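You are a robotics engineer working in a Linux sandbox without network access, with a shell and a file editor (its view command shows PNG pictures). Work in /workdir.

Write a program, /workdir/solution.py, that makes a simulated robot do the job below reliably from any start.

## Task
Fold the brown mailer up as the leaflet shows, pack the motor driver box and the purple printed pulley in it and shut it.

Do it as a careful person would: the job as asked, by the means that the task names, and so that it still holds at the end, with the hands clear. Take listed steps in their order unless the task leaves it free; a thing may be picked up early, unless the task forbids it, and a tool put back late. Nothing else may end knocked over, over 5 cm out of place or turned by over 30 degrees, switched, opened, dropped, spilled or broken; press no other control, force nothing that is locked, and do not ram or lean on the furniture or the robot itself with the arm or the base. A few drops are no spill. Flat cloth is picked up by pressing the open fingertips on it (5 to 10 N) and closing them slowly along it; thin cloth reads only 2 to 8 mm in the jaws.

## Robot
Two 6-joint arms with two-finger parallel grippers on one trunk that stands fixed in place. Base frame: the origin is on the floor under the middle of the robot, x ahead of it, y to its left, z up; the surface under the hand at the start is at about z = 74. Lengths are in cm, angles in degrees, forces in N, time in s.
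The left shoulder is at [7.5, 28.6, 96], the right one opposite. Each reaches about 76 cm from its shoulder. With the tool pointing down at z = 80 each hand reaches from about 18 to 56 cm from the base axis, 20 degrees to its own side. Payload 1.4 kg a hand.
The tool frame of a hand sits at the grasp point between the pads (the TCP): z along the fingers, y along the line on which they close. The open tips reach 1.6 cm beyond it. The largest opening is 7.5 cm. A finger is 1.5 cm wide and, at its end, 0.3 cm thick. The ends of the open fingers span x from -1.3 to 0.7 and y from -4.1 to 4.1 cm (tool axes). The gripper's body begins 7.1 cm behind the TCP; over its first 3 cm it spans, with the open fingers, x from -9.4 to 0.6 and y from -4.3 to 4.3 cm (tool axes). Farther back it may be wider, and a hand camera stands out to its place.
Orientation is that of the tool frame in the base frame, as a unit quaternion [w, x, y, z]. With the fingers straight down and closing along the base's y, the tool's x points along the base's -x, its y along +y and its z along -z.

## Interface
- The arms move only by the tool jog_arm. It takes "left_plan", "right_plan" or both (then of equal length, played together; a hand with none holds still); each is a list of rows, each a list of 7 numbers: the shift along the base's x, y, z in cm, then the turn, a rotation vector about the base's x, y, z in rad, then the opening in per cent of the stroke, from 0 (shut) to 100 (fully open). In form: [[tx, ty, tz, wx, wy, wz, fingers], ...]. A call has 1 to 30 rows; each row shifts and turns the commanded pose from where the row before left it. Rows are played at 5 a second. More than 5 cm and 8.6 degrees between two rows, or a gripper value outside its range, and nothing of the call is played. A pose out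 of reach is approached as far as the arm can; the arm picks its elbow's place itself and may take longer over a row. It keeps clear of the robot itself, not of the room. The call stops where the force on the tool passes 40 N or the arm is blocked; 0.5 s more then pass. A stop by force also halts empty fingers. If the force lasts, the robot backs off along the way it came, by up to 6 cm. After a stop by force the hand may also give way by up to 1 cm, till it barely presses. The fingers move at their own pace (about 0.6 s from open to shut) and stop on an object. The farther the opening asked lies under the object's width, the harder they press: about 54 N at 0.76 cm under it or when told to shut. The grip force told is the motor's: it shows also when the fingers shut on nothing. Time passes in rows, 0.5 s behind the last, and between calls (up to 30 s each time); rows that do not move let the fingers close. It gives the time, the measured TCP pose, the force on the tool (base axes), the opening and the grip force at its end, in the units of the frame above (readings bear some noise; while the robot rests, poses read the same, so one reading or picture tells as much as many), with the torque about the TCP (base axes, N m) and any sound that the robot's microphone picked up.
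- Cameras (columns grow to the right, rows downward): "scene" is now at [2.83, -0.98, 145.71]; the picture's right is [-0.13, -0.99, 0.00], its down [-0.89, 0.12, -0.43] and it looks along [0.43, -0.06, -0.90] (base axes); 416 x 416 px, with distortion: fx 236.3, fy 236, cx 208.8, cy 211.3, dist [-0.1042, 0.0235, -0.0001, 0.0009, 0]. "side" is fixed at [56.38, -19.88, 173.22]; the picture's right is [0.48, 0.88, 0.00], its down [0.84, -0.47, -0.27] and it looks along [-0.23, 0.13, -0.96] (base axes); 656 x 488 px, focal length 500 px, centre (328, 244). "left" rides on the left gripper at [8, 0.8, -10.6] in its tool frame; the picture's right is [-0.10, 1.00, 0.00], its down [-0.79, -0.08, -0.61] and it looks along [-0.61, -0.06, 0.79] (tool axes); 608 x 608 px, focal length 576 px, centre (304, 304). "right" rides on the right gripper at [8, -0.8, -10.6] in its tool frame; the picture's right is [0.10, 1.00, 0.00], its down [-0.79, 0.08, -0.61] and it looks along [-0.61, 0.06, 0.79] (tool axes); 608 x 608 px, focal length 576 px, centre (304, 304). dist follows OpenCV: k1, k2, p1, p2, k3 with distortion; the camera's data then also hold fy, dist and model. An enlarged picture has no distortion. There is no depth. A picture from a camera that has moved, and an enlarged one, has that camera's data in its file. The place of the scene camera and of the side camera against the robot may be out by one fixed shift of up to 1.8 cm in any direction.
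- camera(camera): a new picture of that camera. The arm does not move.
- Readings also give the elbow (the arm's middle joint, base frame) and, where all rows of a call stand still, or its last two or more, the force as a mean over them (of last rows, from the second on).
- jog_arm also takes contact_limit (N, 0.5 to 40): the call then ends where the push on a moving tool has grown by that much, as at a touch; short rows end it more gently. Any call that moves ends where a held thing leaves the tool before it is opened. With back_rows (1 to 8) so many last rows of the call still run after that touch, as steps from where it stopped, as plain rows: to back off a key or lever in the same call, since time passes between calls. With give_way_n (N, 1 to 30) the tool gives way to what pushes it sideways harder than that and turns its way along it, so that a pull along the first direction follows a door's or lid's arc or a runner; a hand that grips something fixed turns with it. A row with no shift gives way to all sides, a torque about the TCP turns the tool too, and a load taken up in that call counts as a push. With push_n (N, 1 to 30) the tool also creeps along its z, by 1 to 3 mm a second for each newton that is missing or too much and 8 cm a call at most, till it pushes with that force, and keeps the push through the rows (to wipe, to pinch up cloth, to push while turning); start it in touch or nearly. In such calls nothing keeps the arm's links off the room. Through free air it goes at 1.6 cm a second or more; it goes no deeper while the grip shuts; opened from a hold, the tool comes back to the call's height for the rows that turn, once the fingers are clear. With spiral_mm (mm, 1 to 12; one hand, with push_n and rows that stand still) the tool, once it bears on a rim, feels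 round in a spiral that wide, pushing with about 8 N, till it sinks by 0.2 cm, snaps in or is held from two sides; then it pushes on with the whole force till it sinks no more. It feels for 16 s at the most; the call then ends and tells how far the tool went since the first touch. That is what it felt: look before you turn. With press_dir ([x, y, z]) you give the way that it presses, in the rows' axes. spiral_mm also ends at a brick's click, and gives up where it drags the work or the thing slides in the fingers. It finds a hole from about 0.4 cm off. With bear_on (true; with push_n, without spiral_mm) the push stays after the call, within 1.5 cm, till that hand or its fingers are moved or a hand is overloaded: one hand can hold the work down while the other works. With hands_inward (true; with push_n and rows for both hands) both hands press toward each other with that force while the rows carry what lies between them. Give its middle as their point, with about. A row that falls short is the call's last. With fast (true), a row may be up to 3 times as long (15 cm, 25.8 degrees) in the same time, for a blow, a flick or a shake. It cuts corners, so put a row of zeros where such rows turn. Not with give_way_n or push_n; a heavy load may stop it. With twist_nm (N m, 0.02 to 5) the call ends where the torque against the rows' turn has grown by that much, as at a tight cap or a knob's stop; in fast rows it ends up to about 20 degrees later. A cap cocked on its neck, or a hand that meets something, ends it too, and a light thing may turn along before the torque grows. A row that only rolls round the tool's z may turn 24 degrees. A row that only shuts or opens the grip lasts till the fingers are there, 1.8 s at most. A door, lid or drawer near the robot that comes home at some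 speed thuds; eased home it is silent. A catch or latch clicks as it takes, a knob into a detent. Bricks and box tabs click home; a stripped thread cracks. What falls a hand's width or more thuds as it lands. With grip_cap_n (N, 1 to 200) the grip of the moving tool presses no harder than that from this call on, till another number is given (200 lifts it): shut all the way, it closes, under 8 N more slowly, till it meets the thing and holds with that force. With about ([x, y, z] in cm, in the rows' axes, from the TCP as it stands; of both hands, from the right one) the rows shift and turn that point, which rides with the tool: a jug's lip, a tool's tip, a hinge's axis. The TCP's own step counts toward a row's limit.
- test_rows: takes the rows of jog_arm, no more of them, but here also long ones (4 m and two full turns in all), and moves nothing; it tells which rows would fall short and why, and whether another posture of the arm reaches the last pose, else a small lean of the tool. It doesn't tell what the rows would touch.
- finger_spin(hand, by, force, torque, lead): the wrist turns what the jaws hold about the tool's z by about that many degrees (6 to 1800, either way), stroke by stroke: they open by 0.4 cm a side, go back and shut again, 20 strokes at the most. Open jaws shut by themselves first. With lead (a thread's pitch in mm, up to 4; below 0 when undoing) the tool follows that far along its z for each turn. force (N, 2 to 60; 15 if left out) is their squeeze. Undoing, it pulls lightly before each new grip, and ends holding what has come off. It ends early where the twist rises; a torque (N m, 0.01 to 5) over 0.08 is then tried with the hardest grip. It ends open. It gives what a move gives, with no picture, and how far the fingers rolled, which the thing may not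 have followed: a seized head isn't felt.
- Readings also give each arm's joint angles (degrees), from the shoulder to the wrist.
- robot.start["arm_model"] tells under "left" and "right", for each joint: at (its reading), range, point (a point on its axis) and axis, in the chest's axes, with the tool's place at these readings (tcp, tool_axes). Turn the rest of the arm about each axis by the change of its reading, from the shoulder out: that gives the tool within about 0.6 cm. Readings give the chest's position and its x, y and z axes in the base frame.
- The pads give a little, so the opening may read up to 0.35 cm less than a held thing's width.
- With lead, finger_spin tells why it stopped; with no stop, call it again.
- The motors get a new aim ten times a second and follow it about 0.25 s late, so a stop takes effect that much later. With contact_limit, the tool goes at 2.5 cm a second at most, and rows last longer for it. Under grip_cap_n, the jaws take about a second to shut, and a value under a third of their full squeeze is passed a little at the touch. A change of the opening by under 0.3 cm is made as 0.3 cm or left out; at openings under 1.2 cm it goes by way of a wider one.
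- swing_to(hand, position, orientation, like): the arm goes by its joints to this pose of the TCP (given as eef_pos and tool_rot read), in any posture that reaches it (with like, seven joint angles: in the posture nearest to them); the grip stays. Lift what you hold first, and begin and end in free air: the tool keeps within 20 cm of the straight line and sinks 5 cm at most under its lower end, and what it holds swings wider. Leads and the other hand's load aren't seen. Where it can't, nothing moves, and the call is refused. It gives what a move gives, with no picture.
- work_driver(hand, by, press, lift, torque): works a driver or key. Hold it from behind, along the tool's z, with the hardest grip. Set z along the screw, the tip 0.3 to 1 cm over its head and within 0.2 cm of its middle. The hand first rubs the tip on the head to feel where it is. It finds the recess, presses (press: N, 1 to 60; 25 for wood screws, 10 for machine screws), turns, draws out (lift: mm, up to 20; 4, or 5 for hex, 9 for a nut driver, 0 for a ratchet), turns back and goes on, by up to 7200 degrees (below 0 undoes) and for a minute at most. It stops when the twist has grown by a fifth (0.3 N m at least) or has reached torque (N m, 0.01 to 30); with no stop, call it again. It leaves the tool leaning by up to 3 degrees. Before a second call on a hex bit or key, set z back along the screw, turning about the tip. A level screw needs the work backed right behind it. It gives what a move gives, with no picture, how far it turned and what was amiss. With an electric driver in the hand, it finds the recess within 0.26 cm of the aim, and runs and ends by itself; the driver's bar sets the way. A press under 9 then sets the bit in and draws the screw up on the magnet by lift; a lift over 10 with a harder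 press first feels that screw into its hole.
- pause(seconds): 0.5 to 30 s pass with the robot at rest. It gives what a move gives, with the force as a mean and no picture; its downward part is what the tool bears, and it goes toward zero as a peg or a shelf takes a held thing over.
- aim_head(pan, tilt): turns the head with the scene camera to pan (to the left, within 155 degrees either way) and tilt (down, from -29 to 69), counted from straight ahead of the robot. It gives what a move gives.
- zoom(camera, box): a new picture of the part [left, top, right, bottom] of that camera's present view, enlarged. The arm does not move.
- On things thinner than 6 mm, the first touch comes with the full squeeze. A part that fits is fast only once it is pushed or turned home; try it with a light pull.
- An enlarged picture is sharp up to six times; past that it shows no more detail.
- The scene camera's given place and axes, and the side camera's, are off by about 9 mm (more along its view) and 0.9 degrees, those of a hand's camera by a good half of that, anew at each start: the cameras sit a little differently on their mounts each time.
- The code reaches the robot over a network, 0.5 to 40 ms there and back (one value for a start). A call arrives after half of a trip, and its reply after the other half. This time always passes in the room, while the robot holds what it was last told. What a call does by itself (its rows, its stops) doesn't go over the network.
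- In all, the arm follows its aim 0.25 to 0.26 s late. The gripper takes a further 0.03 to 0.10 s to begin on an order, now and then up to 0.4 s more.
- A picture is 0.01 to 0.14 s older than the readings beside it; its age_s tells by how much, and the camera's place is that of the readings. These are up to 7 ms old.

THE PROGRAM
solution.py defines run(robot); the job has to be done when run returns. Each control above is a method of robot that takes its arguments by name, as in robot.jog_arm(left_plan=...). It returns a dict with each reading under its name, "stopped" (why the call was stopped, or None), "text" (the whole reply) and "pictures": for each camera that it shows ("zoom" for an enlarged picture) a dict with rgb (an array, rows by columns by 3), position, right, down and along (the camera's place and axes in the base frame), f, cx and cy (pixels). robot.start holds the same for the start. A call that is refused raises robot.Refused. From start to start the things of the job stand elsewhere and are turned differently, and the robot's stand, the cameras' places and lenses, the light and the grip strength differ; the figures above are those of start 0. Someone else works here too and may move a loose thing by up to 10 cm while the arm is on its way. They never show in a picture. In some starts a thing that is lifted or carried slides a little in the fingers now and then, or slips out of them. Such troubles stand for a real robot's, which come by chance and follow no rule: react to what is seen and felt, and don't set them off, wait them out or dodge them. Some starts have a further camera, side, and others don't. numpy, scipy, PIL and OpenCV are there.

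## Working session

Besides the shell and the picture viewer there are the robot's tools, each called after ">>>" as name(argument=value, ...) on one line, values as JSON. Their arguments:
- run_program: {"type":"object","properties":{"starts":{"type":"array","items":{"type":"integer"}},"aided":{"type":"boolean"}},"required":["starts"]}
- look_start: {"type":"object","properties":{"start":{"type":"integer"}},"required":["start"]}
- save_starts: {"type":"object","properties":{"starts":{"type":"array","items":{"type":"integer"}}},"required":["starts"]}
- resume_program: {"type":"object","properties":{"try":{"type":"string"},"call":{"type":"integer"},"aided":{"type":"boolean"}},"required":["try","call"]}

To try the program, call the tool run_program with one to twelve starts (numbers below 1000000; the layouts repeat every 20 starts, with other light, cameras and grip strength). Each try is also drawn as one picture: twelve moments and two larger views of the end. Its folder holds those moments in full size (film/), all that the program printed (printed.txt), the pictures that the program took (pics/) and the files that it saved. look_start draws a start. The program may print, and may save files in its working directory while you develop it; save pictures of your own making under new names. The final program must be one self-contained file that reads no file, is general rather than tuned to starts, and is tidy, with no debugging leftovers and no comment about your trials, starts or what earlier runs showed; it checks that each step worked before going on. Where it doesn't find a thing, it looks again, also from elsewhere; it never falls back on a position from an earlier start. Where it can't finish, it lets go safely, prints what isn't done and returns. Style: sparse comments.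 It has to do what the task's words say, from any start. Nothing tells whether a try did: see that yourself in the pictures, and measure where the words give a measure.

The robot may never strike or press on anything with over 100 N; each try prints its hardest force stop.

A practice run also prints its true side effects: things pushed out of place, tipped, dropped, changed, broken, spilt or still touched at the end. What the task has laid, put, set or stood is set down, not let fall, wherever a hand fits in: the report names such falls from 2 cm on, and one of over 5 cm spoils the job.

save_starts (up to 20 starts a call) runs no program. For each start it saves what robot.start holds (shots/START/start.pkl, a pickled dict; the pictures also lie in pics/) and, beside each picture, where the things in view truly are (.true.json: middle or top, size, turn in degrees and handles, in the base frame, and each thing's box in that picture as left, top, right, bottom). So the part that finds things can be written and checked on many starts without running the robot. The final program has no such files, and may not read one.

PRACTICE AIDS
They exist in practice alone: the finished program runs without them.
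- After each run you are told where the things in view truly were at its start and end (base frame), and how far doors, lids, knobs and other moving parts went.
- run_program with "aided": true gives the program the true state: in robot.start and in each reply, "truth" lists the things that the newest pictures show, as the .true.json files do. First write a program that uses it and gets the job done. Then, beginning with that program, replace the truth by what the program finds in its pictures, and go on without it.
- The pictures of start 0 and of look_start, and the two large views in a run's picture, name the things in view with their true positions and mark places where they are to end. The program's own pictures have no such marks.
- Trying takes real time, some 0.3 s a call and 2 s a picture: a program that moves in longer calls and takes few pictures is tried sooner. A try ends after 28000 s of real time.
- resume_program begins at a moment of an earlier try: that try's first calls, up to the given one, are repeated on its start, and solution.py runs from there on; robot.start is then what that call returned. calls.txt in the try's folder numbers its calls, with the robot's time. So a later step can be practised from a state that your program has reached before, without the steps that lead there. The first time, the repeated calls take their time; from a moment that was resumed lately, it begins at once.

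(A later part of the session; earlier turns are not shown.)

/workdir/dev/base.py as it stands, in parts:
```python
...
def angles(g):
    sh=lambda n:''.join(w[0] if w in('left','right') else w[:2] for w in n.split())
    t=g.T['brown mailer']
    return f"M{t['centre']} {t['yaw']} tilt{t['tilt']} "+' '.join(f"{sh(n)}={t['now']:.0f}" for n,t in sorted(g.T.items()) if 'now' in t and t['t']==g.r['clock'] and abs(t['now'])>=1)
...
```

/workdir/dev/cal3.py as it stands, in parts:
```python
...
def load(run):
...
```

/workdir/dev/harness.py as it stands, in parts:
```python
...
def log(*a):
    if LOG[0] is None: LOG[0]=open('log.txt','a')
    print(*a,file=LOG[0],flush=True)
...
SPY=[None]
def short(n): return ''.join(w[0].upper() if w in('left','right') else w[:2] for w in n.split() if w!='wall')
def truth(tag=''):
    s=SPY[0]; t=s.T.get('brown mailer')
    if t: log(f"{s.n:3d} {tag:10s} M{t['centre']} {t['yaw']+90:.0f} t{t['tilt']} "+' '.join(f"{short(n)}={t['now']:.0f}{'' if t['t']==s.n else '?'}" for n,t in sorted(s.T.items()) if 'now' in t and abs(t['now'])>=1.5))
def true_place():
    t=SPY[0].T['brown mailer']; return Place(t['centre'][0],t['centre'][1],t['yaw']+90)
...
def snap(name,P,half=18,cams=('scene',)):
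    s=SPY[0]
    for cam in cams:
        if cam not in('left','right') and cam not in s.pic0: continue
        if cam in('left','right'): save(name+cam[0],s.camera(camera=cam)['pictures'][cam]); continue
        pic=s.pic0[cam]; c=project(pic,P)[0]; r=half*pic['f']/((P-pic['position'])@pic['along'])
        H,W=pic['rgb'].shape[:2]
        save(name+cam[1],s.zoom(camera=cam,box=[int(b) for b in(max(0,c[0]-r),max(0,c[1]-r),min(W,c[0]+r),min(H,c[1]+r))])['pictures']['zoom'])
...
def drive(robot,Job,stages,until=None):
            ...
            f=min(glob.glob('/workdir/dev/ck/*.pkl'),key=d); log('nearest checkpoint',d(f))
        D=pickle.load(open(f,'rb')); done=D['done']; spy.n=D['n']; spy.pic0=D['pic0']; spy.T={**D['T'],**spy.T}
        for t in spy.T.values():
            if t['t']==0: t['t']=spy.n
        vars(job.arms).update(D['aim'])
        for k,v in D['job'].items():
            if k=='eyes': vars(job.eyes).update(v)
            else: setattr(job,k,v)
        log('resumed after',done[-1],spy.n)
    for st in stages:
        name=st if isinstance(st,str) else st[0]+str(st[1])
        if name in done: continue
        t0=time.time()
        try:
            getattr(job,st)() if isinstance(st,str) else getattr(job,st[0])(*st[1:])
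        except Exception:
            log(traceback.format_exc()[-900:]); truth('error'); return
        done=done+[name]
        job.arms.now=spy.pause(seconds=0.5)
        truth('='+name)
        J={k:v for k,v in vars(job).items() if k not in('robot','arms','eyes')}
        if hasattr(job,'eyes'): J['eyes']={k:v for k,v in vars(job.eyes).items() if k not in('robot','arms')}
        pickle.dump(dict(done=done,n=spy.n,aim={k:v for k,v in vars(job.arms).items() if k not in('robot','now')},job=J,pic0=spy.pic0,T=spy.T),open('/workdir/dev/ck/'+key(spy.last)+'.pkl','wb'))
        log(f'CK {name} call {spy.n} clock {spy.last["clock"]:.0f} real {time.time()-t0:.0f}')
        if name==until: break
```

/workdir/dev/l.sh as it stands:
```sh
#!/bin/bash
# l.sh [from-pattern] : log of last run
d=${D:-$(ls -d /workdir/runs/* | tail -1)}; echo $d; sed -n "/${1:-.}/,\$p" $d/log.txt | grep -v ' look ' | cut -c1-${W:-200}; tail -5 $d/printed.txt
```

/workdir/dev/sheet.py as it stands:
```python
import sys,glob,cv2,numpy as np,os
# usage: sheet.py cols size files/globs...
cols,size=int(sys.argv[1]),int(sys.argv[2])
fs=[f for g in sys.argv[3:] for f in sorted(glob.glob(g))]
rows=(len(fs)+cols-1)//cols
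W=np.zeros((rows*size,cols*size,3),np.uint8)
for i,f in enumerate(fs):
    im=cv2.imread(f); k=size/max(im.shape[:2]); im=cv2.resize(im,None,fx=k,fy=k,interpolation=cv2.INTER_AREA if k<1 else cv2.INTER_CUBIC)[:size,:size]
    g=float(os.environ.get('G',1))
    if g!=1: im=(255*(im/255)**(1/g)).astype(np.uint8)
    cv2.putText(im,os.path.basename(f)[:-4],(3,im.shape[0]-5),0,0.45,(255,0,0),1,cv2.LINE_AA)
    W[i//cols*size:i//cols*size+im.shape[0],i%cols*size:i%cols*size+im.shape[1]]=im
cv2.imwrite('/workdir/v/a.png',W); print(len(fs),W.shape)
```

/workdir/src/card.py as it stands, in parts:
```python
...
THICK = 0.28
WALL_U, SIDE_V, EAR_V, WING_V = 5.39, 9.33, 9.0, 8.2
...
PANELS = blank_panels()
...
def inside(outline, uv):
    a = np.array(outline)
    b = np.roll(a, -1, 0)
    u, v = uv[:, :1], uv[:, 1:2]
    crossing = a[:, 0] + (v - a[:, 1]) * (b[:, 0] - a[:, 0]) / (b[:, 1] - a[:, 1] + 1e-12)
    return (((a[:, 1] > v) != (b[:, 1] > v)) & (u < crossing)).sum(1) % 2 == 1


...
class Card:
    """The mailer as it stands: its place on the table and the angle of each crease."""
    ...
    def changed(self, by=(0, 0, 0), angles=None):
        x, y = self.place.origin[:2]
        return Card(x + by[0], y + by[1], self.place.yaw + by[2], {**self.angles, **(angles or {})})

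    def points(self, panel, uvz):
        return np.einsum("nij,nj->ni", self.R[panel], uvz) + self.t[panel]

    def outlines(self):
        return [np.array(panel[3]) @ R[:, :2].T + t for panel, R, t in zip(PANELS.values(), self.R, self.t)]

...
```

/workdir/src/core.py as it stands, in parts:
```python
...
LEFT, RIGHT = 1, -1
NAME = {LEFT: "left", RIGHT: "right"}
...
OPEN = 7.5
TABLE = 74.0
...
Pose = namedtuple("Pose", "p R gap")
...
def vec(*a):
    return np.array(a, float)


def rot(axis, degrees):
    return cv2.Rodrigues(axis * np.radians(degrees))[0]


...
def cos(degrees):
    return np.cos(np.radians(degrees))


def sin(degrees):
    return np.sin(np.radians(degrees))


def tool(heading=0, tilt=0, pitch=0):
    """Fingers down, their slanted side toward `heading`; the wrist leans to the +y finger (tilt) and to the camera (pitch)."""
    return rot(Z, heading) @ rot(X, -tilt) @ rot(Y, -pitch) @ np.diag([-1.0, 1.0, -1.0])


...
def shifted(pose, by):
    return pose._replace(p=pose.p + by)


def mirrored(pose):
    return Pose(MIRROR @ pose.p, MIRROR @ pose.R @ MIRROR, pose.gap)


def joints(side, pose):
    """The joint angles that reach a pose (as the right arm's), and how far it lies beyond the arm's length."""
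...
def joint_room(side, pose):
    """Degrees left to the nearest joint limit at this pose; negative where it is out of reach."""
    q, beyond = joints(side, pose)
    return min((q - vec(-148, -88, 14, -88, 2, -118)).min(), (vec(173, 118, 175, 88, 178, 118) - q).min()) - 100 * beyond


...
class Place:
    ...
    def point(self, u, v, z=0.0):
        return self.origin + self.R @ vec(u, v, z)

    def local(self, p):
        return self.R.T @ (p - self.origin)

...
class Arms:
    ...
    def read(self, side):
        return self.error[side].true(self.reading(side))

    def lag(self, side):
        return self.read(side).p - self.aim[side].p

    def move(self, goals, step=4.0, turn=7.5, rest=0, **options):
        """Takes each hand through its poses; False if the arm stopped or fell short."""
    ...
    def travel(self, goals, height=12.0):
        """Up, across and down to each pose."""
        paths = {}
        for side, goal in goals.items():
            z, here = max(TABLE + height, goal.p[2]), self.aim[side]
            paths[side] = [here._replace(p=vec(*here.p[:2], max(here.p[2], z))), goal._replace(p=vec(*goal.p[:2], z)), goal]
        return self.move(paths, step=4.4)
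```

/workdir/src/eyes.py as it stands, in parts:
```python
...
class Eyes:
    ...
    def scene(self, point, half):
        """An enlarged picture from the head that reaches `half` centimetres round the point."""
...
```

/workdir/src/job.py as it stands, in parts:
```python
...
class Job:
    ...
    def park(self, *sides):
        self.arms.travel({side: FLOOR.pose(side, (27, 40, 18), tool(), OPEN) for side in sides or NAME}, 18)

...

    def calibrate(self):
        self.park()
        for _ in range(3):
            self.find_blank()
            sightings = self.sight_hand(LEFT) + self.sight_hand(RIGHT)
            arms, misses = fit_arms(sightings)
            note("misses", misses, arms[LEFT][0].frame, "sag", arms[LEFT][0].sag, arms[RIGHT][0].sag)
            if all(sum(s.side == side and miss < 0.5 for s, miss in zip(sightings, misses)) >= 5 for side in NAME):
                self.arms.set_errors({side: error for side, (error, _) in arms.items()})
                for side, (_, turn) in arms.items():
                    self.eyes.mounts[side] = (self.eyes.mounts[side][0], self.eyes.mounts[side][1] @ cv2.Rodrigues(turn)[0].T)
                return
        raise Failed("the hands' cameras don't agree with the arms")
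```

View /workdir/v/a.png

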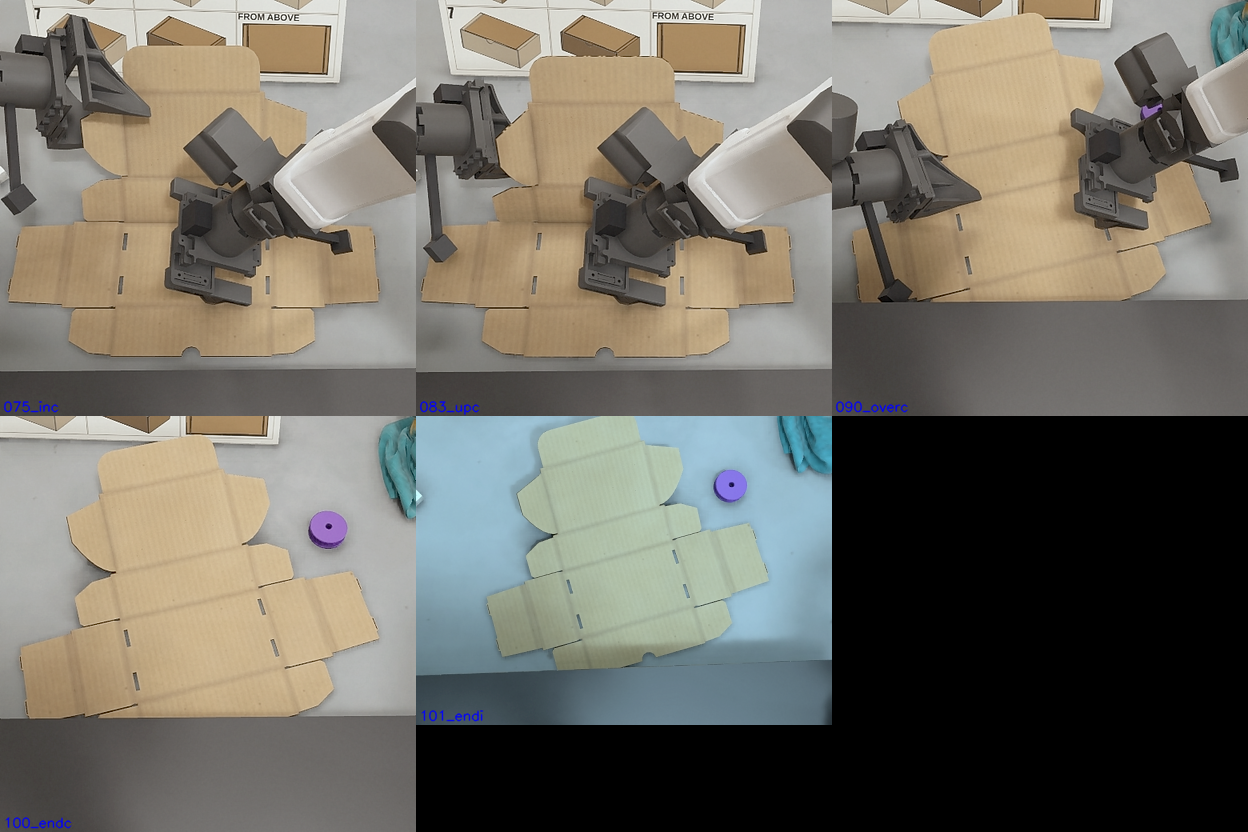

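```bash
cd /workdir; cat > dev/geo.py <<'E'
from card import *
from scipy.spatial import ConvexHull
def box(x0,x1,y0,y1,z0,z1): return np.array([(x,y,z) for x in(x0,x1) for y in(y0,y1) for z in(z0,z1)],float)
def cyl(c,r,z0,z1): return np.array([(c[0]+r*cos(a),c[1]+r*sin(a),z) for a in range(0,360,30) for z in(z0,z1)],float)
def parts(side,gap):
    P={}
    for n,s in(('f+',side),('f-',-side)):
        P[n]=np.array([(x,s*(gap/2+y),z) for z,xs,t in((1.6,(-.6,.65),.3),(-5.0,(-6.5,.65),2.1),(-7.1,(-8.4,.65),2.1)) for x in xs for y in(0,t)])
    P['body']=box(-9.4,.6,-4.5,4.5,-10.1,-7.1); P['motor']=cyl((-4.42,0),3.2,-20,-10.1)
    P['cam']=box(7,11.2,.8*side-2.1,.8*side+2.1,-13.6,-9.4); P['rod']=box(-1,8,-.8,.8,-14,-12.5)
    return P
def faces(V):
    h=ConvexHull(V,qhull_options='QJ'); return V[h.simplices]
def cloud(V,d):
    out=[]
    for a,b,c in faces(V):
        n=int(max(np.linalg.norm(b-a),np.linalg.norm(c-a),np.linalg.norm(c-b))/d)+1
        i,j=np.mgrid[0:n+1,0:n+1].reshape(2,-1); k=i+j<=n
        out.append(a+np.outer(i[k]/n,b-a)+np.outer(j[k]/n,c-a))
    P=np.vstack(out); return P[np.unique((P/d*1.5).round(),axis=0,return_index=True)[1]]
_C={}
def clouds(side,gap):
    k=side,round(gap,1)
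    if k not in _C: _C[k]={n:cloud(V,.3 if n[0]=='f' else .7) for n,V in parts(*k).items()}
    return _C[k]
def pname(k): return k if isinstance(k,str) else 'RxL'[k[1]+1]+''.join(w[0] for w in k[0].split()[:-1])+k[0].split()[-1]
def pdist(outline,L):
    a=np.array(outline); b=np.roll(a,-1,0); uv=L[:,None,:2]
    t=np.clip(((uv-a)*(b-a)).sum(2)/(((b-a)**2).sum(1)+1e-9),0,1)
    e=np.linalg.norm(uv-a-t[...,None]*(b-a),axis=2).min(1)*~inside(outline,L)
    return np.hypot(e,np.maximum(np.abs(L[:,2])-THICK/2,0))
def contacts(side,pose,card,near=.35):
    out=[]
    for n,C in clouds(side,pose.gap).items():
        W=C@pose.R.T+pose.p
        if W[:,2].min()<TABLE+near: out.append(f'{n}/T{W[:,2].min()-TABLE:+.1f}')
        for (k,p),R,t in zip(PANELS.items(),card.R,card.t):
            L=(W-t)@R; m=np.abs(L[:,2])<near+.2
            if not m.any(): continue
            d=pdist(p[3],L[m])
            if d.min()<near:
                hit=d<=d.min()+.03; c=C[m][hit]
                out.append(f"{n}/{pname(k)}"+(f"{d.min():.1f}" if d.min()>.04 else '*')+f"@{1.6-c[:,2].mean():.0f}")
    return ' '.join(out)
def render(card,hands,az,el,size=330,half=17,centre=(2,0,6),txt='',extra=()):
    pl=card.place; R=pl.R@rot(Z,az)@rot(Y,el); look,left,up=R.T; c=pl.point(*centre); k=size/2/half
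    im=np.full((size,size,3),235,np.uint8); zb=np.full((size,size),1e9,np.float32)
    def pr(P): d=P-c; return np.c_[size/2-k*d@left,size/2-k*d@up,d@look]
    yy,xx=np.mgrid[:size,:size]
    def poly(P,col,edge=True):
        Q=pr(P); n=sum(np.cross(P[i]-P[0],P[i+1]-P[0]) for i in range(1,len(P)-1)); n=n/(np.linalg.norm(n)+1e-9)
        m=np.zeros((size,size),np.uint8); pts=[(Q[:,:2]*8).round().astype(np.int32)]; cv2.fillPoly(m,pts,1,shift=3)
        if edge: cv2.polylines(m,pts,True,2,1,shift=3)
        co=np.linalg.lstsq(np.c_[Q[:,:2],np.ones(len(Q))],Q[:,2],rcond=None)[0]
        z=np.clip(co[0]*xx+co[1]*yy+co[2],Q[:,2].min(),Q[:,2].max()); w=(m>0)&(z<zb+.02); zb[w]=z[w]
        im[w]=np.array(col)*(.55+.45*abs(n@(look*.6-up*.64+left*.48))); im[w&(m==2)]=(30,40,60)
    poly(np.array([pl.point(u,v,-.05) for u,v in((-17,-35),(32,-35),(32,35),(-17,35))]),(215,215,215),False)
    for o in card.outlines(): poly(o,(110,170,225))
    for side,pose in hands.items():
        for n,V in parts(side,pose.gap).items():
            for f in faces(V): poly(f@pose.R.T+pose.p,{'f+':(80,190,80),'f-':(200,120,60)}.get(n,(140,140,140)),False)
    for V in extra:
        for f in faces(V): poly(f,(200,80,180),False)
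    cv2.putText(im,txt,(3,14),0,.45,(0,0,200),1,cv2.LINE_AA); return im
def sheet(ims,cols,path='/workdir/v/a.png'):
    ims=list(ims)+[ims[0]*0]*(-len(ims)%cols)
    cv2.imwrite(path,np.vstack([np.hstack(ims[i:i+cols]) for i in range(0,len(ims),cols)]))
E
cat > /tmp/t.py <<'E'
import sys; sys.path[:0]=['/workdir/src','/workdir/dev']
from geo import *
c=Card(32,5.8,0,{'back':68,'lid':-7,('wing',1):52})
R=Rotation.from_rotvec(np.radians([3,-10,3])).as_matrix()@tool(0,58,10)
L=c.place.pose(1,(9.88,6.44,5.65),R,0); H=c.place.pose(-1,(-1.5,2,THICK),tool(-90,0,35),7.5,(0.6,0,1.6))
print(contacts(1,L,c),'|',contacts(-1,H,c))
sheet([render(c,{1:L,-1:H},az,el,400,20,(5,3,8)) for az,el in((0,20),(-90,5),(-140,20))],3)
E
python3 /tmp/t.py
```

```text
f+/lid0.2@2 f+/Lwing0.2@3 f-/lid*@3 f-/Lwing*@5 body/Lwing*@9 | f+/T+0.3 f+/base*@0 f-/T+0.3 f-/base*@0 f-/front*@0
```

View /workdir/v/a.png

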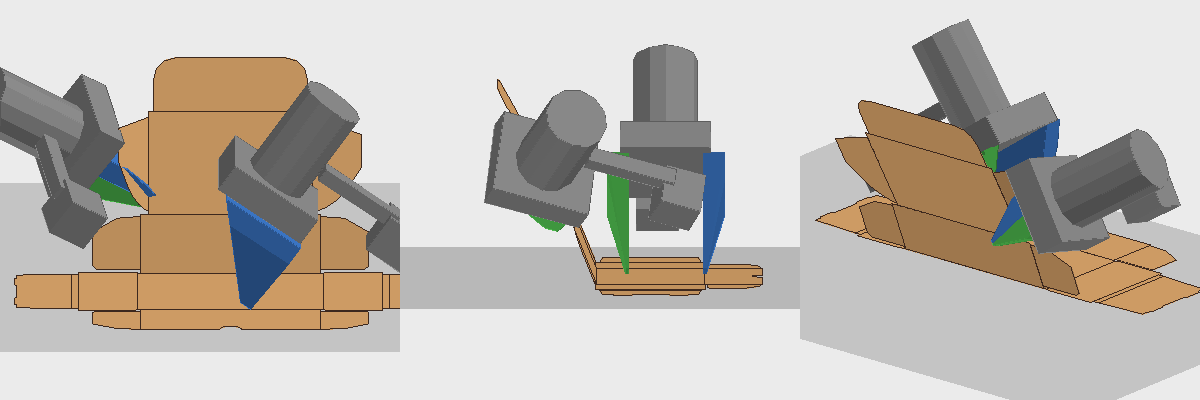

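```bash
cd /workdir
cat > /tmp/t.py <<'E'
import sys; sys.path[:0]=['/workdir/src','/workdir/dev']
from geo import *
np.set_printoptions(precision=1,suppress=True,linewidth=200)
def grasp(card,side,phi,v=9.6,u=17.4):
    i=list(PANELS).index(('wing',side)); R0=tool(0,90,-phi); p=Pose(vec(u,v,0)-R0@vec(0,0,1.6),R0,0.0)
    if side<0: p=mirrored(p)
    return Pose(card.R[i]@p.p+card.t[i],card.R[i]@p.R,0.0)
def low(side,p): return min((V@p.R.T+p.p)[:,2].min() for n,V in parts(side,0).items() if n[0]!='f')-TABLE
for phi in (-15,0,20,40):
  print('phi',phi)
  for th in (0,30,60,90,120,140):
    row=[]
    for e in (-20,0,20,40,60,80):
        c=Card(34,0,0,{'back':th,('wing',1):e}); p=grasp(c,1,phi); row.append(f"{joint_room(1,p):4.0f}/{low(1,p):3.0f}")
    print(f'  {th:3d}',' '.join(row),joints(1,grasp(Card(34,0,0,{'back':th,('wing',1):20}),1,phi))[0])
E
python3 /tmp/t.py
```

```text
phi -15
    0  -23/-11    6/ -4   25/ -1   44/  3   64/  6   54/  9 [  3.6  64.6  95.2 -23.6  27.2  41.7]
   30  -37/ -7  -22/ -4   26/ -0   47/  2   50/  5   57/  7 [  4.1  53.9 117.2 -62.   28.7  38.6]
   60 -114/ -6  -52/ -4  -16/ -1   -4/  1    6/  2   20/  3 [   4.9   53.3  134.1 -104.2   29.7   34. ]
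   90  -76/ -3  -85/ -3  -61/ -3  -63/ -3  -66/ -3  -61/ -3 [   6.2   66.9  140.5 -148.7   29.9   27.8]
  120  -34/ -1  -66/ -3  -96/ -5  -95/ -7  -96/ -8  -97/ -9 [   7.5   86.8  132.3 -183.9   28.4   20.6]
  140  -30/  1  -42/ -3 -111/ -6 -103/ -9  -99/-11  -99/-12 [   8.1   98.   119.7 -198.9   26.3   16.9]
phi 0
    0 -110/-11    0/ -4   18/ -1   39/  3   38/  7   19/  9 [ 3.9 76.4 61.3 31.9 20.4 11.1]
   30 -173/ -7    1/ -2   20/  2   43/  6   67/  9   73/ 11 [  4.3  51.4  99.7 -10.3  22.5   9.9]
   60 -115/ -3    1/ -1   23/  2   33/  4   30/  5   35/  7 [  5.4  36.5 130.2 -52.6  24.8   6.4]
   90  -62/  1   -2/  1  -16/  1  -29/  1  -34/  1  -25/  1 [   7.2   41.4  152.3 -103.7   27.2    0. ]
  120  -50/  2  -25/  0  -72/ -3  -88/ -5  -91/ -7  -92/ -7 [   9.8   75.   154.6 -160.3   28.9  -10.2]
  140  -41/  3  -46/ -0  -93/ -5  -98/ -8  -98/-11 -100/-12 [  11.5   95.4  142.8 -181.2   28.7  -18.5]
phi 20
    0 -243/-10 -177/ -4  -82/ -2  -50/  1  -50/  3  -68/  6 [  5.9  99.9  13.8 104.1  24.  -33.2]
   30 -182/ -5  -77/  0   25/  5   43/ 10   47/ 13   38/ 15 [  6.6  69.3  52.   62.9  26.8 -29. ]
   60  -80/  1   16/  3   29/  6   50/  9   50/ 11   55/ 12 [  8.4  33.  107.5  12.3  30.9 -27.2]
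   90   -3/  5   20/  5   28/  5   16/  5   13/  5   19/  5 [ 11.9  13.2 146.7 -35.4  37.1 -28.8]
  120    7/  7   15/  4  -25/  1  -64/ -1  -71/ -3  -67/ -4 [  18.7   41.9  172.3 -113.3   46.2  -35.8]
  140   11/  7  -19/  3  -78/ -2  -92/ -6  -93/ -9  -98/-10 [  24.9   89.7  164.9 -166.5   52.9  -44.9]
phi 40
    0 -273/-10 -229/ -4 -181/ -3 -150/ -2 -142/ -0 -151/  1 [  9.4 102.2  13.8 127.2  35.4 -54.4]
   30 -187/ -2 -123/  3  -63/  8  -28/ 10  -17/ 12  -26/ 14 [ 10.4  88.   13.8 106.   38.3 -47.2]
   60  -63/  5    4/  8   37/ 11   53/ 14   57/ 16   52/ 17 [ 13.1  42.5  80.6  51.   43.7 -41.6]
   90   20/ 11   40/ 11   44/ 11   34/ 11   32/ 11   37/ 11 [ 19.    8.7 131.3   3.1  53.5 -38.4]
  120   28/ 12   17/  9    5/  6    0/  3   -7/  2    2/  1 [ 31.9   3.  169.9 -56.1  71.2 -40.5]
  140    7/ 10   -3/  6  -55/  1  -71/ -2  -73/ -5  -76/ -7 [  45.5   68.9  176.5 -143.2   88.1  -47.9]
```

```bash
cd /workdir; python3 - <<'E'
s=open('src/card.py').read()
s=s.replace('''    def points(self, panel, uvz):''','''    def bent(self, *pairs):
        return self.changed(angles=dict(pairs))

    def frame(self, panel):
        i = list(PANELS).index(panel)
        return Pose(self.t[i], self.R[i], 0.0)

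    def pose(self, panel, side, at, R, gap=0.0, ref=(0, 0, 1.6)):
        """A hand's pose on a panel, written as for the left hand on the flat blank."""
        pose = Pose(vec(*at) - R @ vec(*ref), R, gap)
        return carried(mirrored(pose) if side == RIGHT else pose, self.frame(panel))

    def points(self, panel, uvz):''')
open('src/card.py','w').write(s)
s=open('src/core.py').read()
s=s.replace('''def mirrored(pose):''','''def carried(pose, frame):
    return Pose(frame.p + frame.R @ pose.p, frame.R @ pose.R, pose.gap)


def relative(pose, frame):
    return Pose(frame.R.T @ (pose.p - frame.p), frame.R.T @ pose.R, pose.gap)


def mirrored(pose):''')
open('src/core.py','w').write(s)
s=open('dev/harness.py').read()
s=s.replace('''        done=done+[name]
''','''        done=done+[name]
        if name=='calibrate': job.link=(true_place(),job.card.place)
''')
s=s.replace('''        log('resumed after',done[-1],spy.n)''','''        if not hasattr(job,'link'): job.link=(true_place(),job.card.place)
        log('resumed after',done[-1],spy.n)''')
s=s.replace('''def truth(tag=''):
    s=SPY[0]; t=s.T.get('brown mailer')
    if t: log(f"{s.n:3d} {tag:10s} M{t['centre']} {t['yaw']+90:.0f} t{t['tilt']} "+' '.join(f"{short(n)}={t['now']:.0f}{'' if t['t']==s.n else '?'}" for n,t in sorted(s.T.items()) if 'now' in t and abs(t['now'])>=1.5))''',
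'''SEEN={}
def truth(tag='',more='',full=False):
    s=SPY[0]; t=s.T.get('brown mailer')
    if not t: log(s.n,tag,more); return
    c=t['centre']; m=f"M{c[0]},{c[1]},{t['yaw']+90:.0f}"+(f" z{c[2]-74.15:.1f} t{t['tilt']}" if t['tilt']>1 or c[2]>74.35 else '')
    now={short(n):(t['now'],'' if t['t']==s.n else '?') for n,t in sorted(s.T.items()) if 'now' in t}
    out=[f'{k}={a:.0f}{q}' for k,(a,q) in now.items() if (abs(a)>=1.5 if full else abs(a-SEEN.get(k,0))>=2)]
    SEEN.update({k:a for k,(a,q) in now.items() if full or abs(a-SEEN.get(k,0))>=2})
    log(f"{s.n} {tag}:",*([m] if full or m!=SEEN.get('M') else []),*out,more); SEEN['M']=m''')
s=s.replace("truth('='+name)","truth('='+name,full=True)")
s=s.replace("def short(n): return ''.join(w[0].upper() if w in('left','right') else w[:2] for w in n.split() if w!='wall')",
"def short(n): return n.replace('left ','L').replace('right ','R').replace('wall','').replace('front ear','fe').replace('back ear','be').replace('lid wing','wing').replace('flap','').replace(' ','')")
open('dev/harness.py','w').write(s)
E
cp dev/exp.py dev/exp_old.py
cat > dev/tools.py <<'E'
from harness import *
from job import *
import job, geo
def true_angles():
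    out={}
    for n,t in SPY[0].T.items():
        if 'now' not in t: continue
        w=n.split(); side={'left':LEFT,'right':RIGHT}.get(w[0]); r=' '.join(w[1:] if side else w)
        r={'front wall':'front','back wall':'back','tuck flap':'tuck','lid wing':'wing','outer wall':'outer','wall top':'top','inner wall':'inner'}.get(r,r)
        k=(r,side) if side else r
        if k in PANELS: out[k]=t['now']
    return out
def f1(v,n=1): return ','.join(f'{x:.{n}f}' for x in v)
class Base(job.Job):
    def true_card(s):
        a,b=s.link; t=true_place(); o=b.point(*a.local(t.origin)); return Card(o[0],o[1],t.yaw-a.yaw+b.yaw,true_angles())
    def look(s,tag='look',half=26):
        view=s.eyes.scene(s.card.place.point(3,0,3),half); s.card=s.true_card(); s.keep(view,tag)
    def keep(s,view,tag):
        os.makedirs('v',exist_ok=True); pickle.dump((view.rgb.astype(np.uint8),view.f,view.centre,view.eye,view.axes,s.true_card(),{k:tuple(s.arms.read(k)) for k in NAME}),open(f'v/{SPY[0].n:03d}_{tag}.pkl','wb'))
    def at(s,side,at,angles,gap=0.0,ref=(0,0,1.6),force=None): return s.card.place.pose(side,at,tool(*angles),gap,ref,force)
    def report(s,name,sides,ref=None):
        a=s.arms; c=s.true_card(); R=s.card.place.R.T; out=[]
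        for k in sides:
            r=a.read(k); p=r.p+r.R@(vec(*(ref or(0,0,1.6)))*vec(1,k,1)); F=R@vec(*a.now[NAME[k]+'_force'])
            out.append(f"| {NAME[k][0]} {f1(c.place.local(p))} e{f1(R@a.lag(k))} F{f1(F,0)} w{r.gap:.1f} j{joint_room(k,r):.0f} {geo.contacts(k,r,c)}")
        truth(name,' '.join(out))
        with open('rec.pkl','ab') as f: pickle.dump((SPY[0].n,name,c,{k:tuple(a.read(k)) for k in NAME}),f)
    def step(s,name,side,poses,step=1.0,turn=6,ref=None,**kw):
        goals=poses if side is None else {side:poses}
        ok=s.arms.move(goals,step=step,turn=turn,**kw); s.report(name,goals,ref); return ok
    def pic(s,name,u=0,v=0,half=18,cams=('scene',)):
        t=true_place(); snap(name,t.point(u,v,3),half,cams)
    def holding(s,side,u,v,z=0,force=None): return s.at(side,(u,v,THICK+z),(-90,0,35),OPEN,(0.6,0,1.6),force)
    def hold(s,side,u,v,force=16):
        assert s.arms.travel({side:s.holding(side,u,v,2)})
        s.arms.move({side:[s.holding(side,u,v,0),s.holding(side,u,v,0,(0,0,-force))]},step=1.0)
    def release(s,*sides):
        here={k:s.arms.read(k)._replace(gap=s.arms.aim[k].gap) for k in sides}
        s.arms.move({k:[p,shifted(p,4*Z)] for k,p in here.items()},step=1.5)
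    def tip(s,side,ref=(0,0,1.6)):
        p=s.arms.read(side); return s.card.place.local(p.p+p.R@(vec(*ref)*vec(1,side,1)))*vec(1,side,1)
    def pry(s,side,edge,out,height,angles,gap=6.0,push=13):
        ref=(0.6*np.sign(angles[2]),np.sign(angles[1])*gap/2,1.6); out=vec(*out,0); edge=vec(*edge,0); a=s.arms
        def P(d,z,f=0,fz=0): return s.at(side,edge+d*out+z*Z,angles,gap,ref,-f*out-fz*Z)
        assert a.travel({side:P(1.5,2)})
        s.step('push',side,[P(1.3,0,0,3),P(0,0,push,3)],step=.6,ref=ref)
        z0=s.tip(side,ref)[2]; z=1.4
        for _ in range(6):
            a.move({side:P(0,z,push)},step=.4); h=s.tip(side,ref)[2]-z0
            if h>height-.2: break
            z+=np.clip(.6*(height-h),.3,.8)
        s.report('up',[side],ref)
        a.move({side:P(1.3,h)},step=.8); truth('free')
E
cat > dev/exp.py <<'E'
from tools import *
class Job(Base):
    def wing(s):
        s.look(); side=LEFT
        s.hold(-side,16.5,5,24); s.look()
        s.pry(side,(17.7,13.1),(0,1),2.5,(0,15,0))
        s.release(-side); s.look()
    def back(s):
        side=LEFT; a=s.arms; s.hold(-side,-1.5,2); s.look(); ref=(0.6,3.75,1.6); W=('wing',side)
        P=lambda v,z,f=None:s.at(side,(16.6,v,z),(0,62,10),OPEN,ref,f)
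        a.travel({side:P(14.7,2)})
        s.step('push',side,[P(14.4,0.1,(0,0,-2)),P(11.5,.1,(0,-1,-1)),P(8.7,.3)],ref=ref,step=.8)
        def F(th,e,phi,gap,v=8.0): return s.card.bent(('back',th),('lid',0),(W,e)).pose(W,side,(17.2,v,-THICK/2),tool(0,90,-phi),gap,(0,gap/2,1.6))
        s.step('t30',side,[F(5,28,-10,OPEN),F(15,28,-5,5),F(30,24,5,3)],step=1.5)
        s.step('t65',side,[F(45,20,18,3),F(65,16,30,2.5,8.3)],step=1.5)
        s.step('pinch',side,[F(65,16,30,0,8.3)],rest=4); s.pic('pinch',8,0,24)
        s.release(-side); s.park(-side); s.report('alone',[side])
    def back2(s):
        side=LEFT; a=s.arms; W=('wing',side); t=s.tip(side); th=np.degrees(np.arctan2(t[2],t[0]-WALL_U)); log('th',th)
        grasp=relative(a.read(side),s.card.bent(('back',th),('lid',0),(W,16)).frame(W))._replace(gap=0)
        G=lambda th,e,dz=0:shifted(carried(grasp,Card(37,-3,0,{'back':th,W:e}).frame(W)),dz*Z)
        s.step('carry',side,[G(th,16)],step=1.5,turn=4); s.look()
        s.step('t95',side,[G(t,e,-.4) for t,e in((75,10),(85,5),(95,0))],step=1.5)
        s.step('t120',side,[G(t,e,-.4) for t,e in((105,-3),(120,-8))],step=1.5)
        s.step('t145',side,[G(t,e,-.4) for t,e in((132,-12),(145,-15))],step=1.5); s.pic('over',0,0,24)
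        s.step('t72',side,[G(t,e) for t,e in((132,-12),(120,-8),(105,-3),(90,3),(72,8))],step=1.5)
        p=a.aim[side]._replace(gap=4); s.step('open',side,[p],rest=3)
        s.step('out',side,[shifted(p,8*Y+2*Z)],step=2)
        s.park(); s.look(); s.pic('end',4,0,24,('scene','side'))
STAGES=['calibrate','wing','back','back2']
E
cat > dev/show.py <<'E'
import sys,glob,pickle,os; sys.path[:0]=['/workdir/src','/workdir/dev']
from geo import *
# show.py n1,n2 az:el,az:el [half] [u,v,z]
d=os.environ.get('D') or sorted(glob.glob('/workdir/runs/*'))[-1]; recs=[]
with open(d+'/rec.pkl','rb') as f:
    try:
        while 1: recs.append(pickle.load(f))
    except EOFError: pass
want=sys.argv[1].split(','); views=[tuple(map(float,v.split(':'))) for v in sys.argv[2].split(',')]
half=float(sys.argv[3]) if len(sys.argv)>3 else 15; c=tuple(map(float,sys.argv[4].split(','))) if len(sys.argv)>4 else (0,0,6)
ims=[render(card,{k:Pose(*p) for k,p in h.items()},az,el,300,half,c,f'{n} {name}') for n,name,card,h in recs if str(n) in want or name in want for az,el in views]
sheet(ims,min(4,len(ims)))
E
```

```text
(no output)
```

>>> resume_program(try="runs/022_start8", call=53, aided=true)

```text
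start 8: the program ran to its end; ended at 119 s after 38 calls; force stops 0; side effects: none; picture: runs/031_start8/film.png
truly, at the start (base frame, cm): brown mailer middle [32.0, 5.8, 74.1], turned -90.0 degrees; motor driver box middle [43.2, 34.7, 74.9], turned -47.0 degrees; brown mailer inside top [32.4, 5.8, 74.3], turned -90.0 degrees; purple printed pulley middle [44.1, -18.9, 74.8], turned 173.0 degrees; brown mailer right front ear middle [23.7, -5.5, 74.1], turned to -0.0 degrees (shut 90.0, open 0.0); brown mailer right outer wall middle [31.9, -6.5, 74.1], turned to -0.0 degrees (shut 90.0, open 0.0); brown mailer right wall top middle [31.9, -9.8, 74.1], turned to 0.0 degrees (shut 90.0, open 0.0); brown mailer right inner wall middle [31.9, -13.0, 74.1], turned to 0.0 degrees (shut 90.0, open 0.0); brown mailer front wall middle [23.7, 5.9, 74.1], turned to 0.0 degrees (shut 90.0, open 0.0); brown mailer right back ear middle [40.1, -5.6, 74.1], turned to 0.0 degrees (shut 90.0, open 0.0); brown mailer back wall middle [40.4, 5.7, 74.1], turned to -0.0 degrees (shut 90.0, open 0.0); brown mailer right lid wing middle [48.5, -4.7, 74.1], turned to 0.0 degrees (shut 90.0, open 0.0); brown mailer left front ear middle [23.9, 17.2, 74.1], turned to -0.0 degrees (shut 90.0, open 0.0); brown mailer left outer wall middle [32.1, 18.1, 74.1], turned to -0.0 degrees (shut 90.0, open 0.0); brown mailer lid middle [48.6, 5.7, 74.1], turned to -0.0 degrees (shut 90.0, open 0.0); brown mailer left back ear middle [40.3, 17.1, 74.1], turned to 0.0 degrees (shut 90.0, open 0.0)
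truly, at the end (base frame, cm): brown mailer middle [34.4, -5.4, 74.1], turned -89.0 degrees; motor driver box middle [43.2, 34.7, 74.9], turned -47.0 degrees; brown mailer inside top [34.8, -5.4, 74.3], turned -89.0 degrees; purple printed pulley middle [44.1, -18.9, 74.8], turned 173.0 degrees; brown mailer right inner wall middle [34.6, -24.2, 74.2], turned to 0.0 degrees (shut 90.0, open 0.0); brown mailer right wall top middle [34.5, -21.0, 74.2], turned to 0.0 degrees (shut 90.0, open 0.0); brown mailer right front ear middle [26.3, -16.9, 74.2], turned to 0.2 degrees (shut 90.0, open 0.0); brown mailer right outer wall middle [34.5, -17.7, 74.2], turned to 0.3 degrees (shut 90.0, open 0.0); brown mailer left inner wall middle [34.2, 13.4, 74.2], turned to -0.0 degrees (shut 90.0, open 0.0); brown mailer right lid wing middle [44.5, -15.7, 84.4], turned to 0.1 degrees (shut 90.0, open 0.0); brown mailer right back ear middle [41.1, -16.7, 76.7], turned to -0.6 degrees (shut 90.0, open 0.0); brown mailer left wall top middle [34.3, 10.2, 74.2], turned to -0.0 degrees (shut 90.0, open 0.0); teal t-shirt middle [56.9, -37.0, 77.5], its own corners (two of the hem, then the upper outer ends) [[48.8, -36.6, 74.2], [56.4, -34.7, 74.1], [58.5, -46.9, 74.1], [50.8, -29.7, 74.3]], the middle of its top edge [66.1, -42.3, 74.2], 17% lying open; brown mailer left front ear middle [26.1, 5.9, 74.2], turned to 1.0 degrees (shut 90.0, open 0.0); brown mailer left outer wall middle [34.3, 6.9, 74.2], turned to 0.1 degrees (shut 90.0, open 0.0); brown mailer left lid wing middle [44.2, 5.0, 84.4], turned to 1.4 degrees (shut 90.0, open 0.0)
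truly, parts that move: brown mailer right front ear turns from 90 (shut) to 0 (open) degrees: -0 at the start, -0 to 0.2 on the way, 0.2 at the end; brown mailer right outer wall turns from 90 (shut) to 0 (open) degrees: -0 at the start, -0 to 0.3 on the way, 0.3 at the end; brown mailer right wall top turns from 90 (shut) to 0 (open) degrees: 0 at the start, 0 to 0 on the way, 0 at the end; brown mailer right inner wall turns from 90 (shut) to 0 (open) degrees: 0 at the start, 0 to 0 on the way, 0 at the end; brown mailer front wall turns from 90 (shut) to 0 (open) degrees: 0 at the start, 0 to 1.4 on the way, 0.9 at the end; brown mailer right back ear turns from 90 (shut) to 0 (open) degrees: 0 at the start, -0.6 to 0 on the way, -0.6 at the end; brown mailer back wall turns from 90 (shut) to 0 (open) degrees: -0 at the start, -0 to 134.8 on the way, 64.5 at the end; brown mailer right lid wing turns from 90 (shut) to 0 (open) degrees: 0 at the start, 0 to 0.1 on the way, 0.1 at the end
```

```bash
cd /workdir; dev/l.sh; G=1.3 python3 dev/sheet.py 4 320 "$(ls -d runs/* | tail -1)/s/*"
```

```text
/workdir/runs/031_start8
nearest checkpoint 0.09999999999999432
resumed after calibrate 53
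59 push: M32.0,5.8,0 | l 17.4,12.3,-0.1 e0.8,5.8,-0.6 F-2,13,2 w6.1 j28 f+/T-0.2 f+/Lwing*@0
61 up: Lwing=26 | l 17.4,11.8,2.2 e0.5,5.6,-1.6 F10,8,-0 w6.1 j26 f+/Lwing*@0
62 free: Lwing=8 
65 =wing: M32.0,5.8,0 Lwing=8 
CK wing call 65 clock 75 real 31
70 push: Lwing=18 | l 16.7,9.2,0.1 e0.2,0.5,-0.2 F3,2,-1 w7.5 j27 f+/T-0.2 f+/Lwing*@3
71 t30: back=20 Lwing=24 lid=9 | l 14.8,7.7,5.6 e-0.2,0.2,-1.4 F1,0,-3 w3.0 j25 f+/lid0.2@0 f+/Lwing*@4
72 t65: back=56 Lwing=16 | l 9.9,8.6,10.5 e0.5,0.6,-0.8 F4,1,-2 w2.4 j33 f+/Lwing*@2
73 pinch: back=60 | l 10.4,8.8,10.4 e-0.1,0.4,-0.4 F-1,0,0 w0.2 j34 f+/lid0.3@0 f+/Lwing*@2 f-/lid0.2@0 f-/Lwing*@2
76 alone: M31.7,5.5,1 back=56 | l 10.7,8.8,10.5 e-0.2,0.4,-0.3 F-2,-0,-0 w0.2 j33 f+/Lwing*@1 f-/Lwing0.3@1
77 =back: M31.7,5.5,1 back=56 Lwing=15 lid=9 
CK back call 77 clock 100 real 37
th 65.02324808299939
78 carry: M33.2,-5.0,0 z0.3 t3 back=52 | l 11.1,8.8,10.7 e-0.6,0.1,0.2 F-2,1,0 w0.2 j36 f+/Lwing*@2
80 t95: M32.7,-5.3,-3 z0.2 t1 back=78 Lwing=2 lid=15 | l 6.0,9.2,11.6 e-0.1,-0.2,0.4 F6,-1,0 w0.2 j34 f+/Lwing*@2 f-/Lwing0.1@1
81 t120: M32.4,-5.7,-7 back=106 Lwing=-2 | l 1.0,8.9,10.6 e-0.1,-0.7,0.8 F2,0,0 w0.2 j31 f+/Lwing*@2 f-/Lwing*@2
82 t145: M33.2,-6.0,-4 back=135 Lwing=-12 lid=11 | l -3.0,8.8,7.7 e0.0,-0.7,1.1 F0,-1,5 w0.2 j11 f+/Lwing0.2@4 f-/lid0.3@0 f-/Lwing*@3
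84 t72: M34.4,-5.4,0 back=70 Lwing=7 lid=4 | l 9.0,9.1,11.1 e-0.3,-0.0,0.1 F-5,1,0 w0.2 j32 f+/Lwing*@2 f-/Lwing*@2
85 open: M34.4,-5.4,1 back=64 Lwing=1 | l 9.2,8.9,11.2 e-0.2,-0.1,0.2 F-2,-0,-1 w4.0 j33 f+/Lwing0.3@4
86 out: | l 9.6,17.0,13.0 e-0.0,0.0,0.0 F4,-1,-1 w4.0 j31 
91 =back2: M34.4,-5.4,1 back=64? lid=3? 
CK back2 call 91 clock 119 real 29
4 (320, 1280, 3)
```

View /workdir/v/a.png

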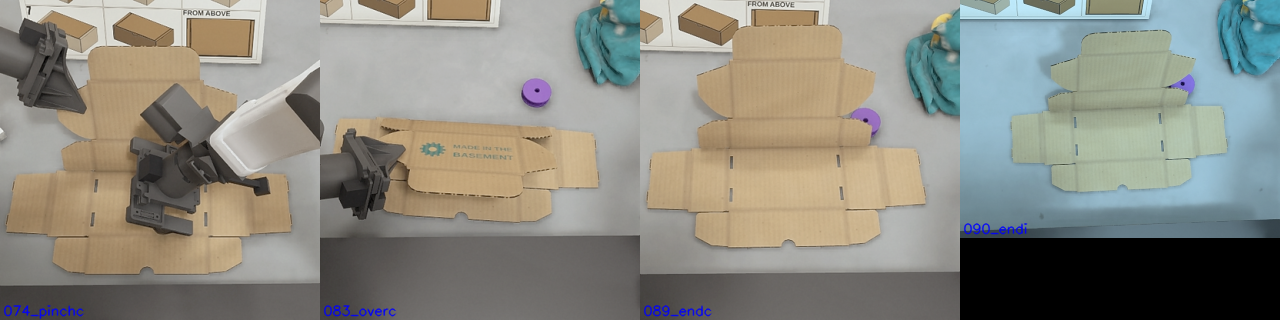

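```bash
cd /workdir
cat > /tmp/t.py <<'E'
import sys; sys.path[:0]=['/workdir/src','/workdir/dev']
from geo import *
np.set_printoptions(precision=0,suppress=True,linewidth=200)
def low(side,p): return min((V@p.R.T+p.p)[:,2].min() for n,V in parts(side,0).items() if n[0]!='f')-TABLE
E=('front ear',1)
for phi in (0,20,40,55):
  print('phi',phi)
  for th in (0,30,60,90,120,140):
    row=[]
    for e in (-20,0,20,40,60,80):
        p=Card(36,0,0,{'front':th,E:e}).pose(E,1,(-8.8,10,0),tool(0,90,phi)); w=p.p-p.R@vec(4.42,0,16.63); row.append(f"{joint_room(1,p):4.0f}/{low(1,p):3.0f}/{w[0]:2.0f}")
    print(f'  {th:3d}',' '.join(row),joints(1,Card(36,0,0,{'front':th,E:20}).pose(E,1,(-8.8,10,0),tool(0,90,phi)))[0])
E
python3 /tmp/t.py
```

```text
phi 0
    0  -95/-11/32  -39/ -4/32   19/ -1/32   33/  3/32   38/  6/32   49/  9/32 [  7.  50. 141. -28.  21.  18.]
   30  -83/-10/28  -40/ -7/31   16/ -4/35   34/ -0/38   42/  2/40   28/  5/41 [  6.  56. 122.  16.  18.  17.]
   60  -72/ -9/25  -41/ -7/31   14/ -6/37   13/ -4/42   -2/ -2/46  -19/ -1/48 [  5.  71. 100.  59.  16.  10.]
   90  -62/ -6/24  -62/ -6/31  -12/ -6/37  -30/ -6/43  -67/ -6/47 -100/ -6/50 [  5.  90.  80. 100.  15.   0.]
  120  -52/ -6/24  -43/ -7/30  -47/ -9/36  -72/-11/41 -117/-13/45 -150/-15/47 [  6. 105.  70. 135.  15. -11.]
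  140  -47/ -4/26  -44/ -7/30  -64/-10/34  -85/-14/38 -130/-18/41 -163/-20/42 [  6. 111.  72. 152.  17. -16.]
phi 20
    0  -81/-11/25  -57/ -4/25  -11/ -1/25   12/  2/25   18/  5/25   31/  7/25 [  8.  66. 159. -99.  34.  53.]
   30  -71/ -9/22  -26/ -5/26   25/ -1/29   35/  3/32   47/  6/34   51/  9/36 [  6.  46. 150. -43.  30.  55.]
   60  -52/ -6/22   19/ -4/28   25/ -2/34   38/  0/39   27/  2/43   11/  4/45 [  5.  47. 131.   5.  27.  54.]
   90  -29/ -2/24   18/ -2/31   23/ -2/37    7/ -2/43  -19/ -2/48  -58/ -2/50 [  5.  62. 107.  47.  25.  51.]
  120  -32/ -2/28   17/ -4/33    3/ -6/39  -36/ -8/44  -91/ -9/48 -130/ -9/50 [ 4. 81. 84. 85. 24. 46.]
  140  -31/ -1/30   16/ -5/35  -21/ -8/39  -72/-11/43 -122/-14/46 -159/-16/47 [  4.  94.  70. 109.  24.  43.]
phi 40
    0  -80/-10/19  -73/ -4/19  -59/ -2/19  -29/ -1/19    4/  1/19   18/  2/19 [  18.   92.  162. -147.   61.   68.]
   30  -71/ -7/17  -45/ -3/20    7/  1/23   16/  6/26   29/  8/28   43/ 10/29 [ 14.  47. 167. -81.  53.  74.]
   60  -40/ -3/19   12/ -1/25   27/  2/30   45/  4/35   51/  7/38   35/  8/40 [ 10.  31. 148. -16.  46.  74.]
   90  -17/  2/25   17/  2/31   39/  2/37   30/  2/42    9/  2/46  -10/  2/48 [  8.  44. 120.  30.  41.  72.]
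  120  -15/  2/31   19/ -1/36   18/ -3/42  -12/ -4/46  -57/ -5/50  -95/ -5/52 [ 7. 67. 90. 70. 39. 67.]
  140  -13/  2/36   22/ -2/40   -9/ -6/44  -54/ -8/47 -103/-10/50 -140/-10/51 [ 6. 84. 69. 97. 38. 64.]
phi 55
    0  -82/ -9/15  -80/ -4/15  -74/ -3/15  -55/ -3/15   -6/ -3/15   12/ -2/15 [  38.  104.  159. -162.   94.   74.]
   30  -71/ -5/14  -55/ -1/17  -13/  3/19    7/  6/22   18/  7/23   31/  8/24 [  27.   53.  174. -101.   78.   85.]
   60  -20/  0/18    6/  2/23   20/  5/27   35/  7/31   49/  9/34   50/ 11/36 [ 18.  19. 155. -21.  64.  85.]
   90  -17/  5/25   12/  5/31   37/  5/36   42/  5/40   25/  5/44   11/  5/45 [ 13.  34. 125.  26.  55.  81.]
  120  -12/  5/34   16/  2/39   21/  0/43   -1/ -2/47  -26/ -2/50  -63/ -3/51 [10. 60. 91. 67. 51. 76.]
  140   -8/  4/39   14/ -0/43   -7/ -3/46  -43/ -6/49  -84/ -7/51 -116/ -7/52 [10. 80. 65. 95. 49. 72.]
```

```bash
cd /workdir; python3 - <<'E'
s=open('dev/exp.py').read()
s=s.replace("STAGES=['calibrate','wing','back','back2']",'''    def ear(s):
        side=LEFT; s.look(); s.hold(-side,0,4,18); s.look()
        s.pry(side,(-7.8,13.82),(0,1),2.8,(0,15,0),push=9)
    def front(s):
        side=LEFT; a=s.arms; s.look(); ref=(0.6,3.75,1.6); E=('front ear',side)
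        P=lambda v,z,f=None:s.at(side,(-8.6,v,z),(0,60,12),OPEN,ref,f)
        a.travel({side:P(15.4,2)},6)
        s.step('push',side,[P(15,0.1,(0,0,-2)),P(12,.1,(0,-1,-1)),P(10,.3)],ref=ref,step=.8)
        c0=s.card
        def F(th,e,phi,gap,at=(-8.3,10.2),dz=0): return shifted(c0.bent(('front',th),(E,e)).pose(E,side,(*at,-THICK/2 if gap>5 else 0),tool(0,90,phi),gap,(0,gap/2 if gap>5 else 0,1.6)),dz*Z)
        s.step('pinch',side,[F(0,35,15,OPEN),F(0,45,20,5.1),F(0,50,22,2),F(0,50,22,0)],rest=4)
        s.release(-side); s.park(-side); s.report('alone',[side])
        s.step('t35',side,[F(t,e,22,0,dz=-.3) for t,e in((15,58),(35,60))],step=1.5)
        s.step('t70',side,[F(t,e,22,0,dz=-.3) for t,e in((55,58),(75,50))],step=1.5); s.pic('p1',-4,0,24)
        s.step('t35',side,[F(t,e,22,0) for t,e in((55,45),(35,38))],step=1.5)
        s.step('open',side,[F(35,38,22,3)],rest=3)
        at=(-8.8,10)
        s.step('turn',side,[F(35,38,55,3,at)])
        s.step('pinch',side,[F(35,38,55,0,at)],rest=4)
        s.step('t90',side,[F(t,e,55,0,at,-.3) for t,e in((50,30),(70,20),(90,5))],step=1.5)
        s.step('t120',side,[F(t,e,55,0,at,-.3) for t,e in((105,0),(120,-3))],step=1.5)
        s.step('t145',side,[F(t,e,55,0,at) for t,e in((132,-5),(145,-6))],step=1.5); s.pic('over',-4,0,24)
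        s.step('t74',side,[F(t,e,55,0,at) for t,e in((132,-5),(120,-3),(105,0),(90,3),(74,5))],step=1.5)
        s.step('open',side,[F(74,5,55,3,at)],rest=3)
        s.step('out',side,[shifted(a.aim[side],5*Y+6*Z)],step=2)
        s.park(); s.look(); s.pic('end',0,0,24,('scene','side'))
STAGES=['calibrate','wing','back','back2','ear','front']''')
open('dev/exp.py','w').write(s)
E
cat > dev/p.sh <<'E'
#!/bin/bash
cd /workdir; dev/l.sh "$3"; G=1.3 python3 dev/sheet.py ${1:-4} ${2:-320} "$(ls -d runs/* | tail -1)/s/*"
E
chmod +x dev/p.sh
```

```text
(no output)
```

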